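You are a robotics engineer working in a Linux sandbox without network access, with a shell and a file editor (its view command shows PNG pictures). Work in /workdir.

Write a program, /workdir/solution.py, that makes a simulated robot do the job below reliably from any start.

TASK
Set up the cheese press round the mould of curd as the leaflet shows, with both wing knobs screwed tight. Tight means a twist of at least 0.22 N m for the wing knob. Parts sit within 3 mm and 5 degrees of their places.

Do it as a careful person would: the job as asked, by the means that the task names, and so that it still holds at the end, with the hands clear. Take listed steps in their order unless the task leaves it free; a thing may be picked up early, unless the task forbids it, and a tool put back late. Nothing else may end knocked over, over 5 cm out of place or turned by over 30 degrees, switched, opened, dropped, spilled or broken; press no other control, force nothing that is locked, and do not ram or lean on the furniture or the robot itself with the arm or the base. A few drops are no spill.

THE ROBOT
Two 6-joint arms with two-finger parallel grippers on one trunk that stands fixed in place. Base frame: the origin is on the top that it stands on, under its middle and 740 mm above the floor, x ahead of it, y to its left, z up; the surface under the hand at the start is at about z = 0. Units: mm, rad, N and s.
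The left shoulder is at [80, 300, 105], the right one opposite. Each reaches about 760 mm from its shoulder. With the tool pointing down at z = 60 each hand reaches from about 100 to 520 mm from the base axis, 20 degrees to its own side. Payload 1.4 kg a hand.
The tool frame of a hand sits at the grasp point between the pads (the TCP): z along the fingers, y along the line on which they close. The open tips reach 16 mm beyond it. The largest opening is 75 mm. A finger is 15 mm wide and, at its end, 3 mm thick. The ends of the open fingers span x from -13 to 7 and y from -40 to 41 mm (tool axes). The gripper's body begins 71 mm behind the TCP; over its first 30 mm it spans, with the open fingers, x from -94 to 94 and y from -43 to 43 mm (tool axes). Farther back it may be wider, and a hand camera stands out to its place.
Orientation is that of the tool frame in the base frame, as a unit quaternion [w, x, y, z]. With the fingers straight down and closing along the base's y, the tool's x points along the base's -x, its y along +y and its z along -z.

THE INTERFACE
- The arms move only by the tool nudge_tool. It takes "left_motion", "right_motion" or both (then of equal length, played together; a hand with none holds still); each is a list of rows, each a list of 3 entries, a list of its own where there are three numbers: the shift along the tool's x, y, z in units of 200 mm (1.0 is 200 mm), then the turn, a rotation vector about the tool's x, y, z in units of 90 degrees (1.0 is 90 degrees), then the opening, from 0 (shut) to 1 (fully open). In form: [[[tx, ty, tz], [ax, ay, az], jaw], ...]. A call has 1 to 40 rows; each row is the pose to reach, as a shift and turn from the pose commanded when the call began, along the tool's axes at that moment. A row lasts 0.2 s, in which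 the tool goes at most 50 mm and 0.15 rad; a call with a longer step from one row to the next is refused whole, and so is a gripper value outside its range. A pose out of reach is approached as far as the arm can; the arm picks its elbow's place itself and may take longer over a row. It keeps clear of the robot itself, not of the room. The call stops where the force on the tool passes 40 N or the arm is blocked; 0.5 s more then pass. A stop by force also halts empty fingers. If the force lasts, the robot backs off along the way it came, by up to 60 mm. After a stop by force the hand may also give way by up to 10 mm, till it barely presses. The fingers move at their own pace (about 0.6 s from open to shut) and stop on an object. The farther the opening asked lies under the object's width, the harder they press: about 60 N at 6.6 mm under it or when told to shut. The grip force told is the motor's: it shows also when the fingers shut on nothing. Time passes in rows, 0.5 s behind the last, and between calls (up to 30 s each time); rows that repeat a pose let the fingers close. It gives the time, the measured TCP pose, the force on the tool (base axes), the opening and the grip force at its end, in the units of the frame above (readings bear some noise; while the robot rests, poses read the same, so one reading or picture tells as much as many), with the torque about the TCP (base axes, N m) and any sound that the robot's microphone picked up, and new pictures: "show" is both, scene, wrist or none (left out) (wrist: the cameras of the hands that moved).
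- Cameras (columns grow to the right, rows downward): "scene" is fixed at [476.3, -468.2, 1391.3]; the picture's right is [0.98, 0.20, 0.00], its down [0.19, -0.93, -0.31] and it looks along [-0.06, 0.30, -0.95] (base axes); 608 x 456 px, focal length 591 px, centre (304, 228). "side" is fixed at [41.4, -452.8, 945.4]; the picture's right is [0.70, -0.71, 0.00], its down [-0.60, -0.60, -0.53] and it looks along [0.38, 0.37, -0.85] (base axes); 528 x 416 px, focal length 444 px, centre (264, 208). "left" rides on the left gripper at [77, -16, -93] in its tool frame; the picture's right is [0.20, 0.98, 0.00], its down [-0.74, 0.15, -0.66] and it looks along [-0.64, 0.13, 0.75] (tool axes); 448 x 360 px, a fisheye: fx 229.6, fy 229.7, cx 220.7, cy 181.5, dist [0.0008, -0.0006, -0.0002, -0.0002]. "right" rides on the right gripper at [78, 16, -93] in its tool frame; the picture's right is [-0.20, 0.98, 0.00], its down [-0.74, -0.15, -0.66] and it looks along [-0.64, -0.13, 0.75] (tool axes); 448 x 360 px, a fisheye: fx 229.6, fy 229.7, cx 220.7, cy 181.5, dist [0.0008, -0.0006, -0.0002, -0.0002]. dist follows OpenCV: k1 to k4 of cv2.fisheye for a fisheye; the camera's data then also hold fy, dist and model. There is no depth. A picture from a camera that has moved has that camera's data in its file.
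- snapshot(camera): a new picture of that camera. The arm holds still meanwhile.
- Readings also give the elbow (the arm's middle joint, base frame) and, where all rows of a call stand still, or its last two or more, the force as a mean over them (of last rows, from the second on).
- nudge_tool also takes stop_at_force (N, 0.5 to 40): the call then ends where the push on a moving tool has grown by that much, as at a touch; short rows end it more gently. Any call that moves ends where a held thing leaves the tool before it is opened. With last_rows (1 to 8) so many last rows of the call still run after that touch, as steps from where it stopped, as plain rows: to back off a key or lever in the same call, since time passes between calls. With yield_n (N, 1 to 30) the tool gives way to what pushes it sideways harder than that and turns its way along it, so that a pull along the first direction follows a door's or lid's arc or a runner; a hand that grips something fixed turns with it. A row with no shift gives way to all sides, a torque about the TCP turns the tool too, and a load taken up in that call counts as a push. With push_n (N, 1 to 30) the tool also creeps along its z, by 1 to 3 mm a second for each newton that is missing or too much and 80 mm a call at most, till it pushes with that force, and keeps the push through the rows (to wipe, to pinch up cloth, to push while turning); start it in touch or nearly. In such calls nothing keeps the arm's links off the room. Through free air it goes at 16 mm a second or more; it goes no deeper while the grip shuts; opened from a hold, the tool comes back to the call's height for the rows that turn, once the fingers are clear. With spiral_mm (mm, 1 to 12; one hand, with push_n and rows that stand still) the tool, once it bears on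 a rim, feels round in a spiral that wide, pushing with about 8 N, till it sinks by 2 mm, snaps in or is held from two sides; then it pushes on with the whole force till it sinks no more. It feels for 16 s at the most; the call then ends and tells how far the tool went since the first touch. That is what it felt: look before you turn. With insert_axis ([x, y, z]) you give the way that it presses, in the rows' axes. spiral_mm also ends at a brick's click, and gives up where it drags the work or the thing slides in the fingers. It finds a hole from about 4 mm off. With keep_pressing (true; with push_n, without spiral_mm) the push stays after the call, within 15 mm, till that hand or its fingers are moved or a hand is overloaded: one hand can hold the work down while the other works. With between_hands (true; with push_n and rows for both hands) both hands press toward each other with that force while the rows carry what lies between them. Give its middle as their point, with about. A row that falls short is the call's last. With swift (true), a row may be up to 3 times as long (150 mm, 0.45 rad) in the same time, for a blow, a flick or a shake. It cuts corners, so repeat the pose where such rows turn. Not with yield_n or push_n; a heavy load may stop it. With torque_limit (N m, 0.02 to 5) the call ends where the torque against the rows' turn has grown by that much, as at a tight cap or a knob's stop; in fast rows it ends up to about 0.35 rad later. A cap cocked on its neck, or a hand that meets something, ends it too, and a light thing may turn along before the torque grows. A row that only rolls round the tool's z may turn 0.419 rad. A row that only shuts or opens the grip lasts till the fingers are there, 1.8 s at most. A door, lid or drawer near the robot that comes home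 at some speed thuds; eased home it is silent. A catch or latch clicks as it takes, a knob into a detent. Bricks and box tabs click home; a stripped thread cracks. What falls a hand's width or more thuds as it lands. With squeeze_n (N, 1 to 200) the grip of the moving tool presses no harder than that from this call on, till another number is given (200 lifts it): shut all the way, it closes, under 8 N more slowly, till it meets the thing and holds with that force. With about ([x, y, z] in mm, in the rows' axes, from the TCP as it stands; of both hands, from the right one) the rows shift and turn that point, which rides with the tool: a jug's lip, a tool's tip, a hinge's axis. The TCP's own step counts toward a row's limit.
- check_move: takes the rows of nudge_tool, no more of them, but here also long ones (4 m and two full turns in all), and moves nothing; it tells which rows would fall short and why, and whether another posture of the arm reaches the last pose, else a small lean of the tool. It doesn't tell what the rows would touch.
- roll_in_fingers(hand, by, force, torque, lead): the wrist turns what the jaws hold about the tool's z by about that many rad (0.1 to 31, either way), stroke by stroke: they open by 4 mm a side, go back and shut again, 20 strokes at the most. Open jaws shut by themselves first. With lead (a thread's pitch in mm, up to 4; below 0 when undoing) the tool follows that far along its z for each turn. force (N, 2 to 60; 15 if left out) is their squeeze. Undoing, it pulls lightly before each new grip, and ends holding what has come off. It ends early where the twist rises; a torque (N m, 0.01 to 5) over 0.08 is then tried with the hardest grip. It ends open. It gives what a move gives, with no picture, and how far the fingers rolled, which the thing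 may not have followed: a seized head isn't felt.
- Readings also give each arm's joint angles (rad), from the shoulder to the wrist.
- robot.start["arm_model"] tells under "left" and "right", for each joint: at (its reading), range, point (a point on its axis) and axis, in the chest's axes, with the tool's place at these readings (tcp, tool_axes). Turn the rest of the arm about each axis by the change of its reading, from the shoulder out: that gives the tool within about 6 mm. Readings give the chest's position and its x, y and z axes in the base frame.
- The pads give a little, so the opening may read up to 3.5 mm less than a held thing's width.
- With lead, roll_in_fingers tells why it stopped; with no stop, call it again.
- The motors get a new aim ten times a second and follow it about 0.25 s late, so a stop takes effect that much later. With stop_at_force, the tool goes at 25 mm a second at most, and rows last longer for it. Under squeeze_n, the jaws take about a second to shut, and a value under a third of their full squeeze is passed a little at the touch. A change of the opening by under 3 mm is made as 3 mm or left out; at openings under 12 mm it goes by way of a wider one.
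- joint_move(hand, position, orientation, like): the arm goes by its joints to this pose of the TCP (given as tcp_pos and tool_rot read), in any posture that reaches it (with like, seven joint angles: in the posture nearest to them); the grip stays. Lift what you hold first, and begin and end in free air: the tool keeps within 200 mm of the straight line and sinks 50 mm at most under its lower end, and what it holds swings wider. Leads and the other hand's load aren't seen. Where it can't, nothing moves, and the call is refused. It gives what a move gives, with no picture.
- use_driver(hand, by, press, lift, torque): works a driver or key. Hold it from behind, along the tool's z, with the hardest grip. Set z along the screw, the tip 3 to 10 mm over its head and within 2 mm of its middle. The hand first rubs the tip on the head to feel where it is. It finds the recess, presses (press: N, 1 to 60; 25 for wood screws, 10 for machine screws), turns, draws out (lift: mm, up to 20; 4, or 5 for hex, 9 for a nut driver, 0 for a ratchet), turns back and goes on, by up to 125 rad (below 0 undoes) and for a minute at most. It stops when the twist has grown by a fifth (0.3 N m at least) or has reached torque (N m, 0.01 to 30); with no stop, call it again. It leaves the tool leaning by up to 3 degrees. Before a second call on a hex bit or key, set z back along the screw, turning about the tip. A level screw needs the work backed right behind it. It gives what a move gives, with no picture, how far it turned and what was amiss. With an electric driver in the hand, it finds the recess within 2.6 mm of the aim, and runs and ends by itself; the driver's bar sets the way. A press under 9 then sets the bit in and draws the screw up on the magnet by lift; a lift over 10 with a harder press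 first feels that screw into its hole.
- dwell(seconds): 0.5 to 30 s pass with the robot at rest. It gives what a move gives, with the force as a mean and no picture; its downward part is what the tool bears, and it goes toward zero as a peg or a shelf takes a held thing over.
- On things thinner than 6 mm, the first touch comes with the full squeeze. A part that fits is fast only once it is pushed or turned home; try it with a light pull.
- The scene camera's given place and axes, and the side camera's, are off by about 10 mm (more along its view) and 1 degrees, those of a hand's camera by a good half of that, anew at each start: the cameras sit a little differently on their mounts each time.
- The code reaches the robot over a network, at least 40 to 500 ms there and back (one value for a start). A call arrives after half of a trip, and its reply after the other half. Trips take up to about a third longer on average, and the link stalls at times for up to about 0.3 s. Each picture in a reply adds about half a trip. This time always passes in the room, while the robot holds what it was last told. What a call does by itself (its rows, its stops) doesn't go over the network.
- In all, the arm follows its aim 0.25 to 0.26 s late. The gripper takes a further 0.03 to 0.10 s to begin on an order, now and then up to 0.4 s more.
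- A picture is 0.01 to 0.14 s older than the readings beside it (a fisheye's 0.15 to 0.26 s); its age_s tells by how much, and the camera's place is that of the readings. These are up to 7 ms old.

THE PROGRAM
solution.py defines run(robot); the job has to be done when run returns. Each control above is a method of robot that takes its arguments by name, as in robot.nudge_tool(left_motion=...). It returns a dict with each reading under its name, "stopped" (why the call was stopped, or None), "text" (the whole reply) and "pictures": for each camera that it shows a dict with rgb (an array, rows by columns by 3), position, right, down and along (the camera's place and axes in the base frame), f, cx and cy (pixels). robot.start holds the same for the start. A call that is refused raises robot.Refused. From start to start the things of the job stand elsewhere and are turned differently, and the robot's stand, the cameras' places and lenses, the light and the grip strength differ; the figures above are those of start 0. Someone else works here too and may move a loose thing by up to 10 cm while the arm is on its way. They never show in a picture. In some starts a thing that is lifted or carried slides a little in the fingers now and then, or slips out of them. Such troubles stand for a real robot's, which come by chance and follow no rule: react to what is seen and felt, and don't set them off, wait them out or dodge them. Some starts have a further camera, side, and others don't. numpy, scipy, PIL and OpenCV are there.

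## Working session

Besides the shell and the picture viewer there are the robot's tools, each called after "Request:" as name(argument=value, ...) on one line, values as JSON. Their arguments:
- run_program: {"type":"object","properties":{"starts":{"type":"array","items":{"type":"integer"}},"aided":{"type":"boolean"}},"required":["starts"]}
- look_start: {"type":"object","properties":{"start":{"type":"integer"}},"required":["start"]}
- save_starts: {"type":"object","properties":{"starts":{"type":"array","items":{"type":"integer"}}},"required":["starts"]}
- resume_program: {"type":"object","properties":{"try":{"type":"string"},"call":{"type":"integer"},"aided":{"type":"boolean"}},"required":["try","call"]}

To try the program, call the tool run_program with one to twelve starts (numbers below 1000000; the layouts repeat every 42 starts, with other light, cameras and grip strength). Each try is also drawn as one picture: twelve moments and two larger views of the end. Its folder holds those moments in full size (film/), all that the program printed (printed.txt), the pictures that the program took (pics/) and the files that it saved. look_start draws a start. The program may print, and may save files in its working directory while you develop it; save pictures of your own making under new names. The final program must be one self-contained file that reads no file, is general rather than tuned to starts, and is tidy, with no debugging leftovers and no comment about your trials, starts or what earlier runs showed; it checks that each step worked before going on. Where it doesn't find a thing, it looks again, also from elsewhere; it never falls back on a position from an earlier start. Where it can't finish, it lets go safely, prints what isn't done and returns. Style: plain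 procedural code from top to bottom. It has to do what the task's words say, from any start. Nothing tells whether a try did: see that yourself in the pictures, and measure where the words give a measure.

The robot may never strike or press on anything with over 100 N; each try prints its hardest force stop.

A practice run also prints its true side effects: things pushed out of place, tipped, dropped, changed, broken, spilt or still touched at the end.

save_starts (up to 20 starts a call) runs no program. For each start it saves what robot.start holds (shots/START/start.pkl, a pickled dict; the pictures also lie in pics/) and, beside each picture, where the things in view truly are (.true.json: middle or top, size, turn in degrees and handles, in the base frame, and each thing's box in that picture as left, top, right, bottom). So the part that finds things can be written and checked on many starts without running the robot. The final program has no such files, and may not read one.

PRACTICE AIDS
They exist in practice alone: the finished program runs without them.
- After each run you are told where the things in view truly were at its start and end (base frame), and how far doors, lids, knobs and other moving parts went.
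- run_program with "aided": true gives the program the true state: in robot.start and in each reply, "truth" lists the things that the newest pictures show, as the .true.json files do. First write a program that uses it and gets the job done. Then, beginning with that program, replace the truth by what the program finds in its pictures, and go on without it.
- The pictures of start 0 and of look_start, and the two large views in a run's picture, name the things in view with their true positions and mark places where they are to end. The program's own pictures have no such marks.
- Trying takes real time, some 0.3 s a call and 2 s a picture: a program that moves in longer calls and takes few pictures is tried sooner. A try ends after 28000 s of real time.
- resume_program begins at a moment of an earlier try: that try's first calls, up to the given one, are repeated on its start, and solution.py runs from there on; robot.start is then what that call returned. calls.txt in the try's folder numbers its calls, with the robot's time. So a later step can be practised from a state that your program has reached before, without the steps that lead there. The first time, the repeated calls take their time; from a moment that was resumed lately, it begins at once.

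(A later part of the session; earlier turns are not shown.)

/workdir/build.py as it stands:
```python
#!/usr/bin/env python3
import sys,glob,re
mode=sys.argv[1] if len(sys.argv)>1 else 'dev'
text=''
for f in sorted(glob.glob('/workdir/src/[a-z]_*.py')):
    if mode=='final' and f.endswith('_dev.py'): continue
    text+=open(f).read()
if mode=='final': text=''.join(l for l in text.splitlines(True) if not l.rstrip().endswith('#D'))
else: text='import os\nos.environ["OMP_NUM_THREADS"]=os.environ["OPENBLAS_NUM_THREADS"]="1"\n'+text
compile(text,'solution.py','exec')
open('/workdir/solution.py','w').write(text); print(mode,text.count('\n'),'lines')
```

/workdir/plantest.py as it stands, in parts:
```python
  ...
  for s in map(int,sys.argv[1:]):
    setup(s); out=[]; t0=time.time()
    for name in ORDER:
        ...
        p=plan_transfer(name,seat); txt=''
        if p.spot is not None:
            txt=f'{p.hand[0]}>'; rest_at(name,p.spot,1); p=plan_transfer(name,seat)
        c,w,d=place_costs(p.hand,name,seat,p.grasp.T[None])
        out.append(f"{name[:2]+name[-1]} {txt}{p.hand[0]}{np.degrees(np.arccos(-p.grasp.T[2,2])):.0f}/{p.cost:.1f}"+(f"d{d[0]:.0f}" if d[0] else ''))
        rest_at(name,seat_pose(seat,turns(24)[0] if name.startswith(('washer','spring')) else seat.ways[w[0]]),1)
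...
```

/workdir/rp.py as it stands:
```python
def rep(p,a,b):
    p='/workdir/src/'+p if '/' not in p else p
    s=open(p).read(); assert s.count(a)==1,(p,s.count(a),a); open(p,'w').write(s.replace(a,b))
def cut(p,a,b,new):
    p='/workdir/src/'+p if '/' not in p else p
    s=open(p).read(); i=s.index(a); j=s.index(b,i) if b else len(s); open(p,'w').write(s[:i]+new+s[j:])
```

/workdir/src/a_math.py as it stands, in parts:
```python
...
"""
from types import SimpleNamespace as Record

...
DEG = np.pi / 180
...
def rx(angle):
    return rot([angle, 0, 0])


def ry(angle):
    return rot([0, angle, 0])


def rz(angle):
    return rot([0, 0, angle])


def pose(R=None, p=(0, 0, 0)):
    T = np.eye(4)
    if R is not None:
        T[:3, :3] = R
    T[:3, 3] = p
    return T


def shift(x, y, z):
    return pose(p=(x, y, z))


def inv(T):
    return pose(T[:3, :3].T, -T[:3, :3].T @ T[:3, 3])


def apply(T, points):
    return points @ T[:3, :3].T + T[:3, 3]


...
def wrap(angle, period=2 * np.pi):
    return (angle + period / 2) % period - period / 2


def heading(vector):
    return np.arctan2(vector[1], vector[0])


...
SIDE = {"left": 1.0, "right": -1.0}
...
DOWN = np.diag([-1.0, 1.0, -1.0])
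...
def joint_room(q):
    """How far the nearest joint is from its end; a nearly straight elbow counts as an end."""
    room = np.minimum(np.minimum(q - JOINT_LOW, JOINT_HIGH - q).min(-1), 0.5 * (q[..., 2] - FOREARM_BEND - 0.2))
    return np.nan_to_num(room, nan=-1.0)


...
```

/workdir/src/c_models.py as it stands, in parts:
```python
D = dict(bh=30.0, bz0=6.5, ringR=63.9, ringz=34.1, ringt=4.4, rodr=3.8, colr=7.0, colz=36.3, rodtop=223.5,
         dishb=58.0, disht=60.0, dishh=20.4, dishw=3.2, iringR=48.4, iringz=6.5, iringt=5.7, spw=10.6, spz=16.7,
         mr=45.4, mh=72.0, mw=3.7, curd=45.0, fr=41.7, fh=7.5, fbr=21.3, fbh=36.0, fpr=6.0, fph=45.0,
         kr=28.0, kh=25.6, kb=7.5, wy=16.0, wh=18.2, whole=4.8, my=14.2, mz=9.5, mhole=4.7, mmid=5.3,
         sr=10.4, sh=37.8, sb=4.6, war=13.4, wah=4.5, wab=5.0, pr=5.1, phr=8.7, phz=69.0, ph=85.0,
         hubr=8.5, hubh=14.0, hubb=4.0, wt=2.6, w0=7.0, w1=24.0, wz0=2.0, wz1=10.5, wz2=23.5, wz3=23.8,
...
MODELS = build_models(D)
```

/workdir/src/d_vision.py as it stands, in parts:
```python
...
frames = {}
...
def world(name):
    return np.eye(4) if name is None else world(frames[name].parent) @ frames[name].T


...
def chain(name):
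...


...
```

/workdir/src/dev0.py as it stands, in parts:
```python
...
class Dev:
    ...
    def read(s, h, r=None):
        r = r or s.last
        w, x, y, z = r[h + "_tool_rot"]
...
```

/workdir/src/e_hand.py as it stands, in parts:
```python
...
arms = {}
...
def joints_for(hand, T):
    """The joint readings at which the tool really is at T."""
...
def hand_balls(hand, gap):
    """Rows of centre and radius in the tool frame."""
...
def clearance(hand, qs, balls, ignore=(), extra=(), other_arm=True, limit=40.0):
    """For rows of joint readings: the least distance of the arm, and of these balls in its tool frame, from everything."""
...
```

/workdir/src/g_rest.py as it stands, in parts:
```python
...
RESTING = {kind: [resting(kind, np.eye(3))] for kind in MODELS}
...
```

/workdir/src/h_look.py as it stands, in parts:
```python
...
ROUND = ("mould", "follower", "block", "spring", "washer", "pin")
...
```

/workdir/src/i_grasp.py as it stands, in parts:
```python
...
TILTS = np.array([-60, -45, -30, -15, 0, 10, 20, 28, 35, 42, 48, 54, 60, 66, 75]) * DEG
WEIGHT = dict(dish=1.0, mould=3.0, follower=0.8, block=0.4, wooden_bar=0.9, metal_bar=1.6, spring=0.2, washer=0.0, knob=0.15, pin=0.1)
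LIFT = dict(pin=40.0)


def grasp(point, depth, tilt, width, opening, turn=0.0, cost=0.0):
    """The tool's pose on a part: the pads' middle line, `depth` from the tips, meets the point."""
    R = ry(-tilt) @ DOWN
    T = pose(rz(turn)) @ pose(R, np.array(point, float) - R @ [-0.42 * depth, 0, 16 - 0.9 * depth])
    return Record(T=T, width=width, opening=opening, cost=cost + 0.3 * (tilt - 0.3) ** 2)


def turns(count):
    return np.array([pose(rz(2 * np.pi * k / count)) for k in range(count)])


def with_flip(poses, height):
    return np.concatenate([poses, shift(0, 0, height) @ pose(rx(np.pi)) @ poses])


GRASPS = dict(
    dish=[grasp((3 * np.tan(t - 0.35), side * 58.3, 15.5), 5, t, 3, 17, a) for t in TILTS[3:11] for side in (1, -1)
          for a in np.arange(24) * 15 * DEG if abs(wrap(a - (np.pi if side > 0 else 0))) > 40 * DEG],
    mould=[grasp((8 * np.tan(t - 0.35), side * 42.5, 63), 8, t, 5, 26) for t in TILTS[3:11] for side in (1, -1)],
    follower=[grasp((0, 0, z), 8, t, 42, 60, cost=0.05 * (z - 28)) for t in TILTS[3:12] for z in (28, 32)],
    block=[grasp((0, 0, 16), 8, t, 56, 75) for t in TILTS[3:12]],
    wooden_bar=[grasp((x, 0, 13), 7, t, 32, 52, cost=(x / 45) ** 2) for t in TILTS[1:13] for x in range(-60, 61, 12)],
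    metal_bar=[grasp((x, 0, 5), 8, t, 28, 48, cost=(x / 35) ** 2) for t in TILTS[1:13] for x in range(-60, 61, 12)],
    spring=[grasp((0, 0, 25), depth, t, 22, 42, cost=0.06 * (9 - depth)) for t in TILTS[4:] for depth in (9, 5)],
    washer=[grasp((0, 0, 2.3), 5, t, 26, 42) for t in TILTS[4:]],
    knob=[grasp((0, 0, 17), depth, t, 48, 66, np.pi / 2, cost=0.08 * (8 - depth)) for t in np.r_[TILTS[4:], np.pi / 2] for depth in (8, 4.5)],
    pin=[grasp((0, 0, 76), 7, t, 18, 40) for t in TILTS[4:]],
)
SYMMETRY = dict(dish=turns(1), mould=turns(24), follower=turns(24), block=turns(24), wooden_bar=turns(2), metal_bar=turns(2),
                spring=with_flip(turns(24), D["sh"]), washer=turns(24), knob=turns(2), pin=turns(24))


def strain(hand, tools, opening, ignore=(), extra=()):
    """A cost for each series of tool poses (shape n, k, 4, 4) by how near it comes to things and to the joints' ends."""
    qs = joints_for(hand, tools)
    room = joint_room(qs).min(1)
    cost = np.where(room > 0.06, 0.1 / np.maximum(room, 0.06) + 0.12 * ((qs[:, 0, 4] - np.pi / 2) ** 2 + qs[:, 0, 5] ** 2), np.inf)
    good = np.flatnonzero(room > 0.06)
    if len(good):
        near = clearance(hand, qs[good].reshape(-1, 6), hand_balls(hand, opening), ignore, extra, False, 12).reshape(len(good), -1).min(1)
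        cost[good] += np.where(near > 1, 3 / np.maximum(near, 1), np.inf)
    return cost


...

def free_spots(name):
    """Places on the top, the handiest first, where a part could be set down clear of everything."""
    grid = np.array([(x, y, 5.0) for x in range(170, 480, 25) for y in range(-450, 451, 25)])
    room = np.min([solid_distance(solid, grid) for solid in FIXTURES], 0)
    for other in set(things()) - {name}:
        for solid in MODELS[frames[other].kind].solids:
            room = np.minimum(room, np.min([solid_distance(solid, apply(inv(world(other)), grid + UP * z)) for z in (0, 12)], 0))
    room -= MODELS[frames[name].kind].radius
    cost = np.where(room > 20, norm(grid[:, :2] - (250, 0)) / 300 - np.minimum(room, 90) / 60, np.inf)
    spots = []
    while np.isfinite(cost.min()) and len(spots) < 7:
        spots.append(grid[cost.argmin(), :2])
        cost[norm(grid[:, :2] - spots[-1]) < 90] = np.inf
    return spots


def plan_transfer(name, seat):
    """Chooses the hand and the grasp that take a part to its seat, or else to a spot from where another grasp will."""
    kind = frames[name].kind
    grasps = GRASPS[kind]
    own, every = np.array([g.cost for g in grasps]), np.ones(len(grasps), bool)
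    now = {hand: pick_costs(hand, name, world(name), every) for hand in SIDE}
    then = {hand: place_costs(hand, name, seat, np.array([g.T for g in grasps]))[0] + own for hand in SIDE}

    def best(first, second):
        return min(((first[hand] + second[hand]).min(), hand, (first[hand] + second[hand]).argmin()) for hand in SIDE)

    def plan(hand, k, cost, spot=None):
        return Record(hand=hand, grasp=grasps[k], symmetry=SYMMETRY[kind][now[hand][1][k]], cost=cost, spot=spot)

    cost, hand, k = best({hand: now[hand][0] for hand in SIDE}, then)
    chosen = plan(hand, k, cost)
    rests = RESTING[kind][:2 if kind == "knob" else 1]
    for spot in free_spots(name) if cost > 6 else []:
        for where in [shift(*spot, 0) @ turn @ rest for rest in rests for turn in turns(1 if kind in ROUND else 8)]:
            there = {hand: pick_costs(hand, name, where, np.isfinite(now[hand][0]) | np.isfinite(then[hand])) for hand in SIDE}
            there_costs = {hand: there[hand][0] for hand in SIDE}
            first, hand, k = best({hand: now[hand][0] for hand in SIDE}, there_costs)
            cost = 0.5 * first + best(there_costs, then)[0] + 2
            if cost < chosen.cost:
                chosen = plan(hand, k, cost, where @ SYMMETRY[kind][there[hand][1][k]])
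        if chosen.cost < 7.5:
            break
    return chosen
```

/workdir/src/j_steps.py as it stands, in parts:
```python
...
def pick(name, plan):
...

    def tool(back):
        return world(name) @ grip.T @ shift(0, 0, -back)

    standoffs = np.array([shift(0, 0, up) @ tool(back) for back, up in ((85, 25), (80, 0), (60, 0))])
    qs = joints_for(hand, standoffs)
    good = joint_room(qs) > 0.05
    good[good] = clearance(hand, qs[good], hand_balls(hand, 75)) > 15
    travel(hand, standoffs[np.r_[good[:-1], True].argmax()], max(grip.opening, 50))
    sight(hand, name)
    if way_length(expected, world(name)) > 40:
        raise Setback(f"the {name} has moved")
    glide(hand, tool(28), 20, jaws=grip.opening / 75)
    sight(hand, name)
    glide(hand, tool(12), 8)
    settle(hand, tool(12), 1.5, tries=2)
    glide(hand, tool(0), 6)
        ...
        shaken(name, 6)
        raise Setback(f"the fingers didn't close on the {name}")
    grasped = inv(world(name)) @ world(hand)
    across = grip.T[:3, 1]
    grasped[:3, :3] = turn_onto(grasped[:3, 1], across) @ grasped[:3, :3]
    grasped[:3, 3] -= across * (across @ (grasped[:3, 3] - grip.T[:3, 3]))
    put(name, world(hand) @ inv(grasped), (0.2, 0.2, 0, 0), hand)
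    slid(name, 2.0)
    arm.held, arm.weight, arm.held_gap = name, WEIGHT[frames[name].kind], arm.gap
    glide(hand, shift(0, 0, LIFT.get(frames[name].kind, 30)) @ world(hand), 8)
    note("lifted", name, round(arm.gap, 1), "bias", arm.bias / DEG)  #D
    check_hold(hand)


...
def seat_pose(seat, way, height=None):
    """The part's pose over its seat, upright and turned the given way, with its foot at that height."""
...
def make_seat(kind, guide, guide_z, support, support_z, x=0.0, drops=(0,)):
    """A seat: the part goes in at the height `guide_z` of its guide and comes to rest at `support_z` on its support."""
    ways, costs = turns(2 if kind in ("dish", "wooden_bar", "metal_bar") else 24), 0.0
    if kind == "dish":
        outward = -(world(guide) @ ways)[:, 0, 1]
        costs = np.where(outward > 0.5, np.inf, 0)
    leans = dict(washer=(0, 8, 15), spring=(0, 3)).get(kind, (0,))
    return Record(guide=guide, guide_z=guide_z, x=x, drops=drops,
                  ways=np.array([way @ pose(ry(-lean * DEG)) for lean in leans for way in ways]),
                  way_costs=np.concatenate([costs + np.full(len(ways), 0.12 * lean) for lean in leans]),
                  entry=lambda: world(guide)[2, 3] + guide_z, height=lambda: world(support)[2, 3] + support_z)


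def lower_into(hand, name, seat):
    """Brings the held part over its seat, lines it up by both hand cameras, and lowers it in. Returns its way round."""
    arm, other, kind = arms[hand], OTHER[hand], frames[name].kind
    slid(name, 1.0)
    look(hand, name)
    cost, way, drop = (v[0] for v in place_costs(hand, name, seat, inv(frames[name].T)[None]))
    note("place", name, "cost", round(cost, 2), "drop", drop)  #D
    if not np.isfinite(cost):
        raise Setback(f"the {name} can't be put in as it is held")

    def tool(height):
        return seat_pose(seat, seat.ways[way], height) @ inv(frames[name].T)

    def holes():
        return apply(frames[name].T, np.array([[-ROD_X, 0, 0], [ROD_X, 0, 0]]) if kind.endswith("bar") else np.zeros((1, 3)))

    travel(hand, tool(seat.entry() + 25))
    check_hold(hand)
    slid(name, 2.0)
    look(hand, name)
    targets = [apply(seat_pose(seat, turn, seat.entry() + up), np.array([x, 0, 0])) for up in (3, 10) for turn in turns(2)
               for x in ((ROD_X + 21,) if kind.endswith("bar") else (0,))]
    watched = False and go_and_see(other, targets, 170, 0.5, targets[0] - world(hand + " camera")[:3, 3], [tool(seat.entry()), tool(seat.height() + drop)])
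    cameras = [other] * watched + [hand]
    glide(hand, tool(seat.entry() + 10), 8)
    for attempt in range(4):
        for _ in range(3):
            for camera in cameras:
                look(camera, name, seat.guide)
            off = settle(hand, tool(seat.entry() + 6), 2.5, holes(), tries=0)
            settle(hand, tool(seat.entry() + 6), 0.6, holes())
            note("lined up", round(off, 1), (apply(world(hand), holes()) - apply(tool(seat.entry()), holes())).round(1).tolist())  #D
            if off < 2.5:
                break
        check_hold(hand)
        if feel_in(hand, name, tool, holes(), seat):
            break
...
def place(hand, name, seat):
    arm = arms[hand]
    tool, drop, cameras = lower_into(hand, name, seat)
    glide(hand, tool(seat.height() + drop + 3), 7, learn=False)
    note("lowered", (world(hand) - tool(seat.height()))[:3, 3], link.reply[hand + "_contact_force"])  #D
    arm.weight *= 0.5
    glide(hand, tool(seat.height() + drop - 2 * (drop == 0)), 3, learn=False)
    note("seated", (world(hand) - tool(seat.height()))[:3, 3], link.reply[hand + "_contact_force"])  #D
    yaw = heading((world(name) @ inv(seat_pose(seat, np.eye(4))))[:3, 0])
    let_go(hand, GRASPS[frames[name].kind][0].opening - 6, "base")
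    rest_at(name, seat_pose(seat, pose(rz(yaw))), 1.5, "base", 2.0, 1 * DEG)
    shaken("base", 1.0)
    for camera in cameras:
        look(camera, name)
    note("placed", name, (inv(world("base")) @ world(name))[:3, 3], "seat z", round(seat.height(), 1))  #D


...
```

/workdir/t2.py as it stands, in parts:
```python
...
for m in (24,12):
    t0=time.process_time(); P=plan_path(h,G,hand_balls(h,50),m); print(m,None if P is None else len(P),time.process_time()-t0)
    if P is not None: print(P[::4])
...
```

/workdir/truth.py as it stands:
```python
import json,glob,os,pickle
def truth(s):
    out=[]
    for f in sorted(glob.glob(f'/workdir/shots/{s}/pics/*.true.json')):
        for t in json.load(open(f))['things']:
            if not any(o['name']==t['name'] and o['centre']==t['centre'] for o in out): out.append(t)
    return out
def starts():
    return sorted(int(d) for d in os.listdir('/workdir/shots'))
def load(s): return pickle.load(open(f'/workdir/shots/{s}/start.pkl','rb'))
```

Request:
resume_program(try="015_start28", call=127, aided=true)

```text
start 28: the program ran to its end; ended at 226 s after 10 calls; force stops 0; side effects: none; picture: runs/017_start28/film.png
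truly, at the start (base frame, mm): cheese press base middle [483.0, 197.0, 112.0], turned 2.0 degrees; whey dish middle [271.0, 333.0, 11.0], turned -91.0 degrees; curd mould middle [336.0, -65.0, 36.0], turned -52.0 degrees; follower disc middle [479.0, -79.0, 23.0], turned -169.0 degrees; pusher block middle [484.0, -184.0, 13.0], turned -165.0 degrees; wooden pressing bar middle [194.0, 137.0, 17.0], turned -104.0 degrees; gauge pin middle [514.0, 351.0, 53.0], turned -76.0 degrees; press spring middle [322.0, 473.0, 19.0], turned -151.0 degrees; press spring middle [454.0, 394.0, 29.0], turned 23.0 degrees; metal cross bar middle [313.0, 142.0, 19.0], turned -88.0 degrees; nylon washer middle [422.0, 483.0, 23.0], turned -76.0 degrees; nylon washer middle [435.0, 434.0, 23.0], turned -76.0 degrees; wing knob middle [281.0, -299.0, 10.0], turned 125.0 degrees; wing knob middle [104.0, -146.0, 10.0], turned 27.0 degrees; peg board middle [468.0, 417.0, 18.0], turned -76.0 degrees; bar rest middle [280.0, 141.0, 7.0], turned -88.0 degrees
truly, at the end (base frame, mm): cheese press base middle [483.0, 197.0, 112.0], turned 2.0 degrees; whey dish middle [481.0, 205.0, 41.0], turned -177.0 degrees; curd mould middle [482.0, 197.0, 70.0], turned -31.0 degrees; follower disc middle [483.0, 198.0, 102.0], turned -178.0 degrees; pusher block middle [484.0, 197.0, 128.0], turned -178.0 degrees; wooden pressing bar middle [193.0, 138.0, 16.0], turned -103.0 degrees; gauge pin middle [514.0, 351.0, 53.0], turned -76.0 degrees; press spring middle [322.0, 473.0, 19.0], turned -151.0 degrees; press spring middle [454.0, 394.0, 29.0], turned 23.0 degrees; metal cross bar middle [313.0, 142.0, 19.0], turned -88.0 degrees; nylon washer middle [422.0, 483.0, 23.0], turned -76.0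 degrees; nylon washer middle [435.0, 434.0, 23.0], turned -76.0 degrees; wing knob middle [281.0, -299.0, 10.0], turned 125.0 degrees; wing knob middle [104.0, -146.0, 10.0], turned 27.0 degrees; peg board middle [468.0, 417.0, 18.0], turned -76.0 degrees
resumed /workdir/runs/015_start28/ck/127.pkl 0.018802630946414347
wooden_bar the wooden_bar isn't where it was
wooden_bar there is no way to take the wooden_bar
wooden_bar there is no way to take the wooden_bar
wooden_bar there is no way to take the wooden_bar
```

```bash
cd /workdir && cut -c1-170 runs/017_start28/log.txt
```

```text
[127 204s] ===== wooden_bar checkpoint 127
[127 204s] plan wooden_bar left cost 2.11 tilt 35 [-19.97   0.    19.26] None
[129 208s] look 30 left 5 {'wooden_bar': 0.39}
[131 211s] look 31 left 4 {'wooden_bar': 0.13}
[131 211s] SETBACK the wooden_bar isn't where it was
[134 223s] refound wooden_bar [193.0, 138.0, 16.0] 30
[134 223s] plan wooden_bar left cost inf tilt 45 [-55.22   0.    21.94] None
[134 223s] SETBACK there is no way to take the wooden_bar
[135 223s] refound wooden_bar [193.0, 138.0, 16.0] 30
[135 223s] plan wooden_bar left cost inf tilt 45 [-55.22   0.    21.94] None
[135 223s] SETBACK there is no way to take the wooden_bar
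[136 223s] refound wooden_bar [193.0, 138.0, 16.0] 30
[136 223s] plan wooden_bar left cost inf tilt 45 [-55.22   0.    21.94] None
[136 223s] SETBACK there is no way to take the wooden_bar
[137 223s] refound wooden_bar [193.0, 138.0, 16.0] 30
```

```bash
cd /workdir && python3 - <<'E'
from rp import *
cut('i_grasp.py','TILTS =','def strain','''WEIGHT = dict(dish=1.0, mould=3.0, follower=0.8, block=0.4, wooden_bar=0.9, metal_bar=1.6, spring=0.2, washer=0.0, knob=0.15, pin=0.1)
LIFT = dict(pin=40.0)
SPREAD = 18.0


def grasp(point, depth, tilt, width, turn=0, roll=0, cost=0.0):
    """The tool's pose on a part, with angles in degrees: the pads' middle line meets the point `depth` from the tips."""
    R = rz(turn * DEG) @ rx(roll * DEG) @ ry(-tilt * DEG) @ DOWN
    return Record(T=pose(R, np.array(point, float) - R @ [-0.42 * depth, 0, 16 - 0.9 * depth]), width=width,
                  cost=cost + 0.3 * (abs(tilt * DEG) - 0.3) ** 2)


def turns(count):
    return np.array([pose(rz(2 * np.pi * k / count)) for k in range(count)])


def bar_grasps(width, height, reach):
    """Grasps of a bar by its edges, deep or shallow, and by its faces."""
    places, tilts = range(-60, 61, 12), [*range(-30, 30, 15), *range(28, 80, 6)]
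    return ([grasp((x, 0, z), depth, t, width, cost=(x / reach) ** 2 + extra) for x in places for t in tilts
             for z, depth, extra in ((max(height - 5.5, 5), 7.5, 0), (height - 2.5, 6, 1))]
            + [grasp((x, side * (width / 2 - 9), height / 2), 10, t, height, 0, -90 * side, (x / 90) ** 2)
               for x in places for t in range(-30, 46, 15) for side in (1, -1)])


STEEP, SLANTED = (-15, 0, 10, 20, 28, 35, 42, 48), (0, 10, 20, 28, 35, 42, 46, 50, 54, 60, 66, 72, 80, 90, 105, 120)
GRASPS = dict(
    dish=[grasp(rz(a * DEG) @ (3 * np.tan((t - 20) * DEG), side * 58, 15.5), 5, t, 3, a) for t in STEEP for side in (1, -1)
          for a in range(0, 360, 15) if abs(wrap(a - 90 * (1 + side), 360)) > 40],
    mould=[grasp((8 * np.tan((t - 20) * DEG), side * 43, 63), 8, t, 4.5) for t in STEEP for side in (1, -1)],
    follower=[grasp((0, 0, z), 8, t, 42.5, cost=0.05 * (z - 28)) for t in STEEP + (54,) for z in (28, 32)],
    block=[grasp((0, 0, 16), 8, t, 56) for t in STEEP + (54,)],
    wooden_bar=bar_grasps(2 * D["wy"], D["wh"], 45),
    metal_bar=bar_grasps(2 * D["my"], D["mz"], 35),
    spring=[grasp((0, 0, 25), depth, t, 21, cost=0.06 * (9 - depth)) for t in SLANTED for depth in (9, 5)],
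    washer=[grasp((0, 0, 2.3), 5, t, 26.5) for t in SLANTED[:12]],
    knob=[grasp((0, 0, 17), depth, t, 48, 90, cost=0.08 * (8 - depth)) for t in SLANTED + (-75, -90, -105, -120) for depth in (8, 4.5)],
    pin=[grasp((0, 0, 76), 7, t, 17) for t in SLANTED],
)
SYMMETRY = dict(dish=turns(1), mould=turns(24), follower=turns(24), block=turns(24), wooden_bar=turns(2), metal_bar=turns(2),
                spring=np.concatenate([turns(24), shift(0, 0, D["sh"]) @ pose(rx(np.pi)) @ turns(24)]), washer=turns(24),
                knob=turns(2), pin=turns(24))


def opening_for(width):
    return min(width + (SPREAD if width > 4 else 14), 75)


''')
cut('i_grasp.py','def strain','def free_spots','''def strain(hand, tools, widths, spread, ignore=(), extra=()):
    """A cost for each series of tool poses (shape n, k, 4, 4) by how near it comes to things and to the joints' ends."""
    qs = joints_for(hand, tools)
    room = joint_room(qs).min(1)
    cost = np.where(room > 0.05, 0.1 / np.maximum(room, 0.05) + 0.12 * ((qs[:, 0, 4] - np.pi / 2) ** 2 + qs[:, 0, 5] ** 2), np.inf)
    for width in set(widths):
        good = np.flatnonzero((room > 0.05) & (widths == width) & (tools[:, 0, 2, 3] > 5))
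        if len(good):
            balls = hand_balls(hand, opening_for(width) + spread)
            near = clearance(hand, qs[good].reshape(-1, 6), balls, ignore, extra, False, 12).reshape(len(good), -1).min(1)
            cost[good] += np.where(near > 1, 3 / np.maximum(near, 1), np.inf)
    return np.where(tools[:, 0, 2, 3] > 5, cost, np.inf)


def pick_costs(hand, name, where):
    """For each grasp of a part that lies at `where`: the cost of taking it so, and the best of the part's symmetries."""
    kind = frames[name].kind
    grasps, symmetry = GRASPS[kind], SYMMETRY[kind]
    at = (where @ symmetry[None] @ np.array([g.T for g in grasps])[:, None]).reshape(-1, 4, 4)
    widths = np.repeat([g.width for g in grasps], len(symmetry))
    costs = 6 * at[:, 2, 1] ** 2 * (kind in ROUND)
    good = (costs < 1) & (at[:, 2, 2] < 0.2) & (joint_room(joints_for(hand, shift(0, 0, LIFT.get(kind, 30)) @ at)) > 0.04)
    tools = np.stack([at[good] @ shift(0, 0, -back) for back in (0, 22, 60)], 1)
    costs[good] += strain(hand, tools, widths[good], 0, [name], [(kind, where)])
    costs = np.where(good, costs, np.inf).reshape(len(grasps), -1)
    return costs.min(1), costs.argmin(1)


def place_costs(hand, name, seat, held_at, widths):
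    """For each tool pose on the part: the cost of putting the part in its seat so, the best way round, and the drop."""
    parts = np.array([seat_pose(seat, way) for way in seat.ways])
    at, widths = (parts[None] @ held_at[:, None]).reshape(-1, 4, 4), np.repeat(widths, len(parts))
    rise = seat.entry() - seat.height()
    costs = strain(hand, np.stack([shift(0, 0, rise + up) @ at for up in (0, 20)], 1), widths, -10, [name])
    costs += np.tile(seat.way_costs, len(held_at))
    drops, lowest = np.zeros(len(at)), np.full(len(at), np.inf)
    for drop in seat.drops:
        todo = np.flatnonzero(np.isfinite(costs) & (lowest > 0.8 + 0.05 * drop))
        low = shift(0, 0, drop) @ at[todo]
        tools = np.stack([low, shift(0, 0, (rise - drop) / 2) @ low, low @ shift(0, 0, -20), low @ shift(0, 0, -45)], 1)
        cost = strain(hand, tools, widths[todo], -6, [name]) + 0.05 * drop
        better = todo[cost < lowest[todo]]
        lowest[better], drops[better] = cost[cost < lowest[todo]], drop
    costs, drops = (costs + lowest).reshape(len(held_at), -1) / 2, drops.reshape(len(held_at), -1)
    return costs.min(1), costs.argmin(1), drops[np.arange(len(held_at)), costs.argmin(1)]


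''')
cut('i_grasp.py','def plan_transfer',None,'''def stopovers(name):
    """Batches of poses in which a part may be set down to be taken anew: first high on the press, then on the top."""
    kind = frames[name].kind
    support = dict(wooden_bar="block", spring="wooden_bar", metal_bar="wooden_bar").get(kind)
    if support:
        top = apply(world(support), MODELS[support].middle * [1, 1, 2])
        angles = [0] if kind == "spring" else np.array([25, 40, 55, 125, 140, 155]) * DEG
        yield [pose(rz(heading(world("base")[:3, 0]) + a), top) for a in angles]
    for spot in free_spots(name):
        yield [shift(*spot, 0) @ turn @ rest for rest in RESTING[kind] for turn in turns(1 if kind in ROUND and rest[2, 2] > 0.9 else 8)
               if kind != "pin" or rest[2, 2] < 0.9]


def plan_transfer(name, seat):
    """Chooses the hand and the grasp that take a part to its seat, or else to a spot from where other grasps will."""
    kind, hands = frames[name].kind, list(SIDE)
    grasps = GRASPS[kind]
    own, widths, tools = np.array([g.cost for g in grasps]), np.array([g.width for g in grasps]), np.array([g.T for g in grasps])
    seating = np.concatenate([place_costs(hand, name, seat, tools, widths)[0] + own for hand in hands])
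    stops, costs, symmetries = [], [], []
    for count, batch in enumerate(itertools.chain([[world(name)]], stopovers(name))):
        for where in batch:
            found = [pick_costs(hand, name, where) for hand in hands]
            stops.append(where)
            costs.append(np.concatenate([cost for cost, _ in found]))
            symmetries.append(np.concatenate([symmetry for _, symmetry in found]))
        table = np.array(costs)
        onward = np.tile(seating, (len(stops) + 1, 1))
        for _ in range(2):
            to_go = (table + onward.min(0)).min(1)
            onward[1:] = 0.5 * table + np.tile(own, 2) + 2 + to_go[:, None]
            onward[1] = np.inf
        stop, choice = divmod((table[0] + onward).argmin(), len(seating))
        cost = table[0, choice] + onward[stop, choice]
        if cost < 4.5 + 2 * min(count, 1) + 0.7 * count:
            break
    return Record(hand=hands[choice // len(grasps)], grasp=grasps[choice % len(grasps)], symmetry=SYMMETRY[kind][symmetries[0][choice]],
                  cost=cost, spot=stops[stop - 1] @ SYMMETRY[kind][symmetries[stop - 1][choice]] if stop else None)
''')
rep('a_math.py','from types import','import itertools\nfrom types import')
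s=open('src/j_steps.py').read()
s=s.replace('max(grip.opening, 50)','max(opening_for(grip.width), 50)').replace('grip.opening','opening_for(grip.width)')
s=s.replace('arm.held, arm.weight, arm.held_gap = name, WEIGHT[frames[name].kind], arm.gap','arm.held, arm.weight, arm.held_gap, arm.width = name, WEIGHT[frames[name].kind], arm.gap, grip.width')
s=s.replace('inv(frames[name].T)[None]))','inv(frames[name].T)[None], [arm.width]))')
s=s.replace('GRASPS[frames[name].kind][0].opening - 6','opening_for(arm.width) - 6').replace('GRASPS[frames[name].kind][0].opening','opening_for(arms[hand].width)')
s=s.replace('tool(seat.entry() + 25)','tool(seat.entry() + 20)').replace('leans = dict(washer=(0, 8, 15), spring=(0, 3))','leans = dict(washer=(0, 6, 12, 17), spring=(0, 3))')
open('src/j_steps.py','w').write(s)
s=open('plantest.py').read()
s=s.replace('''        if p.spot is not None:
            txt=f'{p.hand[0]}>';''','''        for _ in range(3):
          if p.spot is not None:
            txt+=f'{p.hand[0]}{">^"[int(p.spot[2,3]>50)]}';''').replace("p.grasp.T[None])","p.grasp.T[None],[p.grasp.width])").replace("{np.degrees(np.arccos(-p.grasp.T[2,2])):.0f}/","{'S' if abs(p.grasp.T[2,1])>.9 else round(np.degrees(np.arccos(-p.grasp.T[2,2])))}/").replace('time.time()','time.process_time()')
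open('plantest.py','w').write(s)
E
OMP_NUM_THREADS=1 timeout 550 python3 plantest.py $(seq 0 17) 19 > p1.txt & OMP_NUM_THREADS=1 timeout 550 python3 plantest.py  $(seq 21 30) $(seq 32 41) 60 > p2.txt; wait; cat p1.txt p2.txt
```

```text
0 dih l>l35/1.7 mod l42/1.2 for l48/1.3 blk l42/1.6 wor l46/3.3d12 sp1 l^l72/1.5 sp2 l42/1.1 mer l46/2.1 wa1 l50/3.1d12 wa2 l42/1.6d4 kn1 r90/2.4 kn2 r90/2.8 pin l66/1.3 1s
1 dih l15/2.5 mod l35/1.0 for l42/1.0 blk l42/1.4 wor l^rS/2.0 sp1 l46/1.1 sp2 l42/1.0 mer l52/5.5 wa1 l42/1.7d12 wa2 l42/1.6d12 kn1 r80/2.3 kn2 r90/2.3 pin l50/1.0 2s
2 dih l35/1.6 mod r35/1.6 for r42/1.3 blk r42/1.7 wor r52/2.5d25 sp1 l^l80/1.3 sp2 l50/1.1 mer r46/2.6 wa1 l50/3.0d12 wa2 l46/1.9d12 kn1 r90/2.5 kn2 r80/2.4 pin r66/1.2 1s
3 dih r28/1.4 mod r35/1.1 for r42/1.1 blk r42/1.4 wor r52/2.4d25 sp1 l^r72/1.3 sp2 l50/1.2 mer r46/2.1 wa1 l50/3.0d12 wa2 l50/1.8d12 kn1 l0/inf kn2 r80/2.3 pin l66/1.2 2s
4 dih l28/1.5 mod l35/1.1 for l35/1.2 blk l35/1.3 wor l40/1.8d4 sp1 l42/1.0 sp2 l^l72/1.4 mer l46/1.7 wa1 l42/1.5d4 wa2 l50/2.7d12 kn1 l90/2.3 kn2 r105/3.4 pin l60/1.2 1s
5 dih l10/1.4 mod r35/1.1 for l35/1.0 blk r42/1.2 wor r>l46/3.3d12 sp1 l42/1.1 sp2 l35/1.2 mer l46/2.5 wa1 l42/1.7d12 wa2 l42/1.6d12 kn1 r72/2.6 kn2 r80/2.4 pin l50/1.0 2s
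6 dih l28/1.5 mod l35/1.0 for l42/1.1 blk l48/1.7 wor l40/2.2d4 sp1 l42/1.0 sp2 l^l66/1.2 mer l46/1.8 wa1 l42/1.6d4 wa2 l50/2.3d12 kn1 r72/2.6 kn2 r>l90/2.5 pin l54/1.1 1s
7 dih l28/1.3 mod l35/1.0 for l42/1.0 blk l42/1.2 wor r52/4.4d25 sp1 l35/1.7 sp2 l42/1.0 mer r^rS/2.9 wa1 l35/1.6d12 wa2 l35/1.7d12 kn1 r80/2.3 kn2 r>l90/2.5 pin l50/1.0 2s
8 dih l28/1.6 mod l35/1.0 for l42/1.2 blk l42/1.3 wor l46/2.2d12 sp1 l54/1.6 sp2 l42/1.1 mer l46/1.8 wa1 l50/2.3d12 wa2 l35/1.7d12 kn1 r90/2.6 kn2 r>r80/2.4 pin l54/1.1 1s
9 dih l28/1.6 mod l35/1.1 for r42/1.1 blk r35/1.4 wor l^rS/2.1 sp1 r46/1.1 sp2 l42/1.0 mer l52/4.6 wa1 l46/1.8d12 wa2 l35/1.6d12 kn1 l0/inf kn2 r>r80/2.4 pin l54/1.1 3s
10 dih l28/1.4 mod l28/1.0 for l35/1.0 blk l42/1.1 wor l^rS/2.1 sp1 l35/1.4 sp2 l42/1.0 mer l^rS/2.7 wa1 l42/1.6d12 wa2 l42/1.6d12 kn1 r80/2.4 kn2 r90/2.5 pin l46/1.0 2s
11 dih l10/1.8 mod l35/1.1 for r42/1.1 blk r42/1.2 wor l^rS/2.1 sp1 l46/1.7 sp2 l42/1.1 mer r^lS/2.5 wa1 l50/1.9d12 wa2 l42/1.7d12 kn1 r>l90/2.5 kn2 r90/2.2 pin l54/1.1 2s
12 dih l20/1.6 mod l28/1.0 for l48/1.2 blk l35/1.3 wor l34/1.9d12 sp1 l50/1.5 sp2 l42/1.0 mer l40/1.6 wa1 l46/1.9d8 wa2 l42/1.5d4 kn1 r>l90/2.6 kn2 l>r90/2.2 pin l50/1.1 1s
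13 dih l28/1.6 mod l35/1.0 for l42/1.1 blk r>l35/1.3 wor l52/2.3d25 sp1 l54/3.9 sp2 l46/1.1 mer l46/1.9 wa1 l50/2.2d12 wa2 l42/1.7d12 kn1 r>l90/2.4 kn2 l105/3.1 pin l60/1.1 1s
14 dih l28/1.4 mod l42/1.1 for r48/1.2 blk l35/1.1 wor l^rS/2.2 sp1 l35/1.9 sp2 l42/1.0 mer r^rS/2.8 wa1 l42/1.6d12 wa2 l42/1.6d12 kn1 r80/2.4 kn2 r90/2.4 pin l50/1.0 2s
15 dih l28/1.4 mod l35/1.0 for l48/1.3 blk l42/1.3 wor r^rS/2.1 sp1 l46/1.2 sp2 l>r90/2.0 mer l^rS/2.5 wa1 l42/1.7d12 wa2 l42/1.6d12 kn1 r90/2.2 kn2 r90/2.7 pin l54/1.0 2s
16 dih l28/1.6 mod l35/1.1 for l42/1.1 blk l48/2.1 wor l46/3.1d12 sp1 l^l66/1.2 sp2 l105/4.0d25 mer l46/3.1 wa1 l50/2.5d12 wa2 l42/1.6d4 kn1 l90/2.5 kn2 r72/2.6 pin l60/1.1 1s
17 dih l20/1.4 mod l35/1.1 for l42/1.1 blk r48/1.6 wor l40/2.4d4 sp1 l105/3.3d25 sp2 l50/2.7d10 mer l46/2.0 wa1 l42/1.6d4 wa2 l50/2.3d12 kn1 r>r90/2.3 kn2 r90/2.3 pin l60/1.1 1s
19 dih l10/2.0 mod l28/1.0 for l35/0.9 blk l35/1.1 wor l^rS/2.1 sp1 l35/1.8 sp2 l46/1.0 mer l^lS/2.9 wa1 l46/1.4d12 wa2 l46/1.4d12 kn1 r72/2.5 kn2 r>l90/2.4 pin l50/1.0 3s
21 dih l28/1.8 mod l28/1.0 for l42/1.0 blk l35/1.1 wor l^rS/2.1 sp1 l35/1.4 sp2 l35/1.3 mer l^lS/3.7 wa1 l46/1.4d12 wa2 l46/1.4d12 kn1 r105/2.9 kn2 r105/4.2 pin l50/1.0 3s
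22 dih r42/2.2 mod r28/1.0 for r28/1.0 blk r28/1.1 wor r^lS/2.3 sp1 r42/1.0 sp2 r46/1.8 mer l52/4.6 wa1 l50/2.5d12 wa2 l46/1.7d12 kn1 r105/3.9 kn2 r90/2.2 pin l60/1.1 2s
23 dih l28/1.3 mod l35/1.0 for l48/1.1 blk l28/1.1 wor l^rS/2.2 sp1 l42/1.1 sp2 l42/1.2 mer l^rS/2.8 wa1 l42/1.7d12 wa2 l35/1.6d12 kn1 r72/2.6 kn2 r90/2.5 pin l50/1.0 2s
24 dih l28/1.3 mod l35/1.0 for l35/1.4 blk r48/1.6 wor l^rS/2.2 sp1 l42/1.1 sp2 l46/1.1 mer r^rS/2.8 wa1 l42/1.7d12 wa2 l42/1.6d12 kn1 r90/2.2 kn2 l105/3.7 pin l46/1.0 2s
25 dih l20/2.2 mod l28/1.0 for l42/1.0 blk l42/1.2 wor l^rS/2.2 sp1 l46/1.0 sp2 l35/1.7 mer r^rS/3.0 wa1 l46/1.7d12 wa2 l42/1.6d12 kn1 r90/2.5 kn2 r90/2.3 pin l54/1.0 2s
26 dih l10/2.3 mod l28/1.1 for r42/1.1 blk l35/1.1 wor l^rS/2.3 sp1 l35/1.6 sp2 l28/1.6 mer r46/2.0 wa1 l42/1.7d12 wa2 l35/1.7d12 kn1 r72/2.4 kn2 r90/2.2 pin l46/1.0 2s
27 dih l20/1.3 mod l35/1.1 for l54/1.8 blk l48/1.7 wor l40/2.4d4 sp1 l42/1.0 sp2 l50/3.8 mer l40/2.3 wa1 l42/1.6d12 wa2 l50/2.1d12 kn1 r72/2.6 kn2 l80/2.4 pin l54/1.1 1s
28 dih l28/1.5 mod l35/1.0 for l42/1.1 blk l48/1.6 wor l34/5.6 sp1 l50/1.5 sp2 l42/1.0 mer l40/1.7 wa1 l50/1.9d12 wa2 l42/1.5d4 kn1 r90/2.4 kn2 r80/3.1 pin l54/1.1 1s
29 dih l28/1.5 mod l28/1.0 for l35/0.9 blk l35/1.1 wor l^rS/2.2 sp1 l42/1.2 sp2 l35/1.1 mer l^lS/3.0 wa1 l42/1.6d12 wa2 l42/1.6d12 kn1 r>r90/2.3 kn2 l0/inf pin l50/1.0 3s
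30 dih r48/1.9 mod l42/1.2 for r42/1.2 blk r42/1.7 wor l52/2.4d25 sp1 l46/1.2 sp2 r^r72/1.2 mer l46/2.6 wa1 l46/1.7d4 wa2 l50/3.0d12 kn1 r>l90/2.2 kn2 r72/2.6 pin r66/1.2 1s
32 dih l28/1.3 mod l35/1.0 for l42/1.0 blk l28/1.1 wor r>r^rS/2.2 sp1 l42/1.2 sp2 l35/1.8 mer l^rS/2.5 wa1 l46/1.7d12 wa2 l42/1.6d12 kn1 r105/2.9 kn2 r90/2.3 pin l54/1.0 3s
33 dih r20/1.4 mod r28/1.0 for r28/1.0 blk r28/1.4 wor r^r34/1.7 sp1 r54/3.8 sp2 r50/1.9d10 mer r34/3.6 wa1 r42/1.5d4 wa2 r50/2.2d12 kn1 r72/2.3 kn2 r>r80/2.5 pin r50/1.1 2s
34 dih l>l35/1.9 mod l48/1.3 for l48/1.4 blk r>l48/1.9 wor l52/2.9d25 sp1 l^l80/2.0 sp2 l46/1.3 mer l46/3.6 wa1 l0/inf wa2 l46/1.7d4 kn1 l80/3.6 kn2 r80/2.4 pin l66/1.4 1s
35 dih l20/1.5 mod l35/1.1 for l28/1.2 blk l35/1.2 wor l^rS/1.9 sp1 l35/1.1 sp2 l54/4.3 mer l40/2.0 wa1 l42/1.5d4 wa2 l50/2.4d12 kn1 r66/3.6 kn2 r90/2.9 pin l60/1.2 2s
36 dih l20/1.4 mod l35/1.1 for r48/1.3 blk l42/1.2 wor r52/2.5d25 sp1 l42/1.1 sp2 l50/1.5 mer r46/3.0 wa1 l42/1.7d12 wa2 l50/2.0d12 kn1 r>r80/2.3 kn2 r80/2.5 pin l54/1.1 1s
37 dih r35/1.5 mod r35/1.3 for r48/1.3 blk r42/1.9 wor r46/3.7d12 sp1 l50/1.2 sp2 l^l72/1.3 mer r46/2.0 wa1 l50/2.0d12 wa2 l50/3.0d12 kn1 r90/2.3 kn2 r>l90/2.2 pin r66/1.3 1s
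38 dih l28/1.9 mod l42/1.2 for r48/1.8 blk l35/1.9 wor l46/2.6d12 sp1 l^r80/1.5 sp2 l42/1.1 mer l46/2.3 wa1 l50/3.1d12 wa2 l42/1.6d4 kn1 r>r90/2.5 kn2 r105/3.1 pin l60/1.3 1s
39 dih l28/1.2 mod l42/1.1 for l35/1.3 blk l35/1.1 wor r^rS/2.4 sp1 l42/1.0 sp2 l35/1.2 mer r^rS/2.8 wa1 l42/1.7d12 wa2 l42/1.6d12 kn1 r90/2.4 kn2 r90/3.7 pin l50/1.0 2s
40 dih r28/1.5 mod r35/1.0 for r42/1.0 blk r28/1.2 wor r40/5.3d25 sp1 l46/1.5 sp2 l^r66/1.2 mer r46/1.7 wa1 r50/1.7d4 wa2 r50/2.1d12 kn1 r>l90/2.1 kn2 r90/2.3 pin r60/1.1 2s
41 dih l15/2.9 mod l35/1.0 for l35/0.9 blk l48/1.5 wor l^rS/2.2 sp1 l42/1.1 sp2 l46/1.0 mer l^rS/2.6 wa1 l42/1.7d12 wa2 l35/1.7d12 kn1 r60/2.7 kn2 l90/2.3 pin l46/1.0 2s
60 dih l10/1.3 mod l35/1.0 for l42/1.0 blk l35/1.1 wor l^rS/2.1 sp1 l42/1.0 sp2 l42/1.0 mer l^rS/2.9 wa1 l42/1.6d12 wa2 l42/1.6d12 kn1 r120/5.7 kn2 r105/3.3 pin l50/1.1 2s
```

```bash
cd /workdir && ./build.py dev
```

```text
dev 1665 lines
```

Request:
run_program(starts=[28,4,10], aided=true)

```text
start 28: the program ran to its end; ended at 616 s after 365 calls; force stops 0; side effects: none; picture: runs/018_start28/film.png
truly, at the start (base frame, mm): cheese press base middle [483.0, 197.0, 112.0], turned 2.0 degrees; whey dish middle [271.0, 333.0, 11.0], turned -91.0 degrees; curd mould middle [336.0, -65.0, 36.0], turned -52.0 degrees; follower disc middle [479.0, -79.0, 23.0], turned -169.0 degrees; pusher block middle [484.0, -184.0, 13.0], turned -165.0 degrees; wooden pressing bar middle [194.0, 137.0, 17.0], turned -104.0 degrees; gauge pin middle [514.0, 351.0, 53.0], turned -76.0 degrees; press spring middle [322.0, 473.0, 19.0], turned -151.0 degrees; press spring middle [454.0, 394.0, 29.0], turned 23.0 degrees; metal cross bar middle [313.0, 142.0, 19.0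], turned -88.0 degrees; nylon washer middle [422.0, 483.0, 23.0], turned -76.0 degrees; nylon washer middle [435.0, 434.0, 23.0], turned -76.0 degrees; wing knob middle [281.0, -299.0, 10.0], turned 125.0 degrees; wing knob middle [104.0, -146.0, 10.0], turned 27.0 degrees; peg board middle [468.0, 417.0, 18.0], turned -76.0 degrees; bar rest middle [280.0, 141.0, 7.0], turned -88.0 degrees
truly, at the end (base frame, mm): cheese press base middle [502.0, 130.0, 112.0], turned 47.0 degrees; whey dish middle [497.0, 136.0, 41.0], turned -134.0 degrees; curd mould middle [503.0, 131.0, 70.0], turned 17.0 degrees; follower disc middle [502.0, 130.0, 101.0], turned -131.0 degrees; pusher block middle [502.0, 130.0, 128.0], turned -128.0 degrees; wooden pressing bar middle [502.0, 130.0, 151.0], turned 47.0 degrees; gauge pin middle [514.0, 351.0, 53.0], turned -76.0 degrees; press spring middle [570.0, 42.0, 10.0], turned -170.0 degrees; press spring middle [437.0, 62.0, 179.0], turned 121.0 degrees; metal cross bar middle [481.0, 261.0, 5.0], turned 37.0 degrees; nylon washer middle [764.0, 193.0, 3.0], turned -157.0 degrees; nylon washer middle [363.0, 198.0, 3.0], turned 49.0 degrees; wing knob middle [281.0, -299.0, 10.0], turned 125.0 degrees; wing knob middle [104.0, -146.0, 10.0], turned 27.0 degrees; bar rest middle [278.0, 136.0, 7.0], turned -91.0 degrees; peg board middle [468.0, 417.0, 18.0], turned -76.0 degrees
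metal_bar stopped in row 2 (left hand): the arm was blocked (forearm on something outside); the commanded pose is now the measured one
metal_bar the fingers didn't close on the metal_bar

start 4: the program ran to its end; ended at 476 s after 323 calls; force stops 0; side effects: none; picture: runs/018_start4/film.png
truly, at the start (base frame, mm): cheese press base middle [549.0, 174.0, 112.0], turned 176.0 degrees; whey dish middle [269.0, 391.0, 11.0], turned -16.0 degrees; curd mould middle [108.0, -139.0, 36.0], turned 45.0 degrees; follower disc middle [377.0, -104.0, 23.0], turned 28.0 degrees; pusher block middle [441.0, 33.0, 13.0], turned 0.0 degrees; wooden pressing bar middle [248.0, 87.0, 24.0], turned -83.0 degrees; gauge pin middle [456.0, 354.0, 53.0], turned -90.0 degrees; press spring middle [395.0, 363.0, 29.0], turned -23.0 degrees; press spring middle [520.0, 436.0, 19.0], turned 107.0 degrees; metal cross bar middle [313.0, 94.0, 19.0], turned -83.0 degrees; nylon washer middle [399.0, 503.0, 23.0], turned -90.0 degrees; nylon washer middle [399.0, 453.0, 23.0], turned -90.0 degrees; wing knob middle [127.0, 30.0, 10.0], turned 57.0 degrees; wing knob middle [403.0, -303.0, 10.0], turned 147.0 degrees; leaflet middle [638.0, -222.0, 133.0], turned -84.0 degrees; peg board middle [427.0, 429.0, 18.0], turned -90.0 degrees
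truly, at the end (base frame, mm): cheese press base middle [549.0, 175.0, 112.0], turned 176.0 degrees; whey dish middle [549.0, 167.0, 41.0], turned -5.0 degrees; curd mould middle [549.0, 175.0, 70.0], turned 99.0 degrees; follower disc middle [548.0, 176.0, 101.0], turned -5.0 degrees; pusher block middle [549.0, 176.0, 128.0], turned 40.0 degrees; wooden pressing bar middle [549.0, 175.0, 150.0], turned -4.0 degrees; gauge pin middle [456.0, 354.0, 53.0], turned -90.0 degrees; press spring middle [454.0, 182.0, 179.0], turned -45.0 degrees; press spring middle [643.0, 167.0, 179.0], turned 85.0 degrees; metal cross bar middle [548.0, 175.0, 203.0], turned -4.0 degrees; nylon washer middle [453.0, 182.0, 210.0], turned -118.0 degrees; nylon washer middle [644.0, 168.0, 210.0], turned -146.0 degrees; wing knob middle [127.0, 30.0, 10.0], turned 57.0 degrees; wing knob middle [403.0, -303.0, 10.0], turned 147.0 degrees; peg board middle [428.0, 429.0, 18.0], turned -90.0 degrees; bar rest middle [280.0, 90.0, 7.0], turned -83.0 degrees
dish the fingers didn't close on the dish

start 10: the program crashed; ended at 1 s after 3 calls; force stops 0; side effects: none; picture: runs/018_start10/film.png
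truly, at the start (base frame, mm): cheese press base middle [420.0, 200.0, 112.0], turned -90.0 degrees; whey dish middle [269.0, 511.0, 11.0], turned -106.0 degrees; curd mould middle [296.0, 2.0, 36.0], turned -96.0 degrees; follower disc middle [471.0, -21.0, 23.0], turned 115.0 degrees; pusher block middle [320.0, -169.0, 13.0], turned -152.0 degrees; wooden pressing bar middle [183.0, -49.0, 10.0], turned 80.0 degrees; gauge pin middle [459.0, 412.0, 53.0], turned -91.0 degrees; press spring middle [546.0, 284.0, 19.0], turned -102.0 degrees; press spring middle [566.0, 397.0, 19.0], turned -83.0 degrees; metal cross bar middle [251.0, 223.0, 19.0], turned -78.0 degrees; nylon washer middle [406.0, 563.0, 23.0], turned -91.0 degrees; nylon washer middle [405.0, 513.0, 23.0], turned -91.0 degrees; wing knob middle [346.0, -255.0, 10.0], turned -160.0 degrees; wing knob middle [297.0, -92.0, 10.0], turned -153.0 degrees; peg board middle [433.0, 488.0, 18.0], turned -91.0 degrees; leaflet middle [667.0, -124.0, 133.0], turned -89.0 degrees
truly, at the end (base frame, mm): cheese press base middle [420.0, 200.0, 112.0], turned -90.0 degrees; whey dish middle [269.0, 511.0, 11.0], turned -106.0 degrees; curd mould middle [296.0, 2.0, 36.0], turned -96.0 degrees; follower disc middle [471.0, -21.0, 23.0], turned 115.0 degrees; pusher block middle [320.0, -169.0, 13.0], turned -152.0 degrees; wooden pressing bar middle [183.0, -49.0, 10.0], turned 80.0 degrees; gauge pin middle [459.0, 412.0, 53.0], turned -91.0 degrees; press spring middle [546.0, 284.0, 19.0], turned -102.0 degrees; press spring middle [566.0, 397.0, 19.0], turned -83.0 degrees; metal cross bar middle [251.0, 223.0, 19.0], turned -78.0 degrees; nylon washer middle [406.0, 563.0, 23.0], turned -91.0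 degrees; nylon washer middle [405.0, 513.0, 23.0], turned -91.0 degrees; wing knob middle [346.0, -255.0, 10.0], turned -160.0 degrees; wing knob middle [297.0, -92.0, 10.0], turned -153.0 degrees; peg board middle [433.0, 488.0, 18.0], turned -91.0 degrees; leaflet middle [667.0, -124.0, 133.0], turned -89.0 degrees
Traceback (most recent call last):
  File "solution.py", line 1535, in run
    hand = fetch(name, seat)
  File "solution.py", line 1488, in fetch
    park(OTHER[plan.hand])
    ~~~~^^^^^^^^^^^^^^^^^^
  File "solution.py", line 1084, in park
    travel(hand, PARKED[hand])
    ~~~~~~^^^^^^^^^^^^^^^^^^^^
  File "solution.py", line 983, in travel
    drive(hand, qs, jaws=None if opening is None else opening / 75, learn=False)
    ~~~~~^^^^^^^^^^^^^^^^^^^^^^^^^^^^^^^^^^^^^^^^^^^^^^^^^^^^^^^^^^^^^^^^^^^^^^^
  File "solution.py", line 852, in drive
    send(hand, np.array(commands) + leads, arm.jaw if jaws is None else jaws, **options)
    ~~~~^^^^^^^^^^^^^^^^^^^^^^^^^^^^^^^^^^^^^^^^^^^^^^^^^^^^^^^^^^^^^^^^^^^^^^^^^^^^^^^^
  File "solution.py", line 839, in send
    take_readings(link.robot.nudge_tool(**{hand + "_motion": motion}, **options))
                  ~~~~~~~~~~~~~~~~~~~~~^^^^^^^^^^^^^^^^^^^^^^^^^^^^^^^^^^^^^^^^^
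  File "solution.py", line 1562, in call
    r = f(**kw); DEV.calls += 1
Refused: 1.0013333333333332 is not a number from 0 to 1
```

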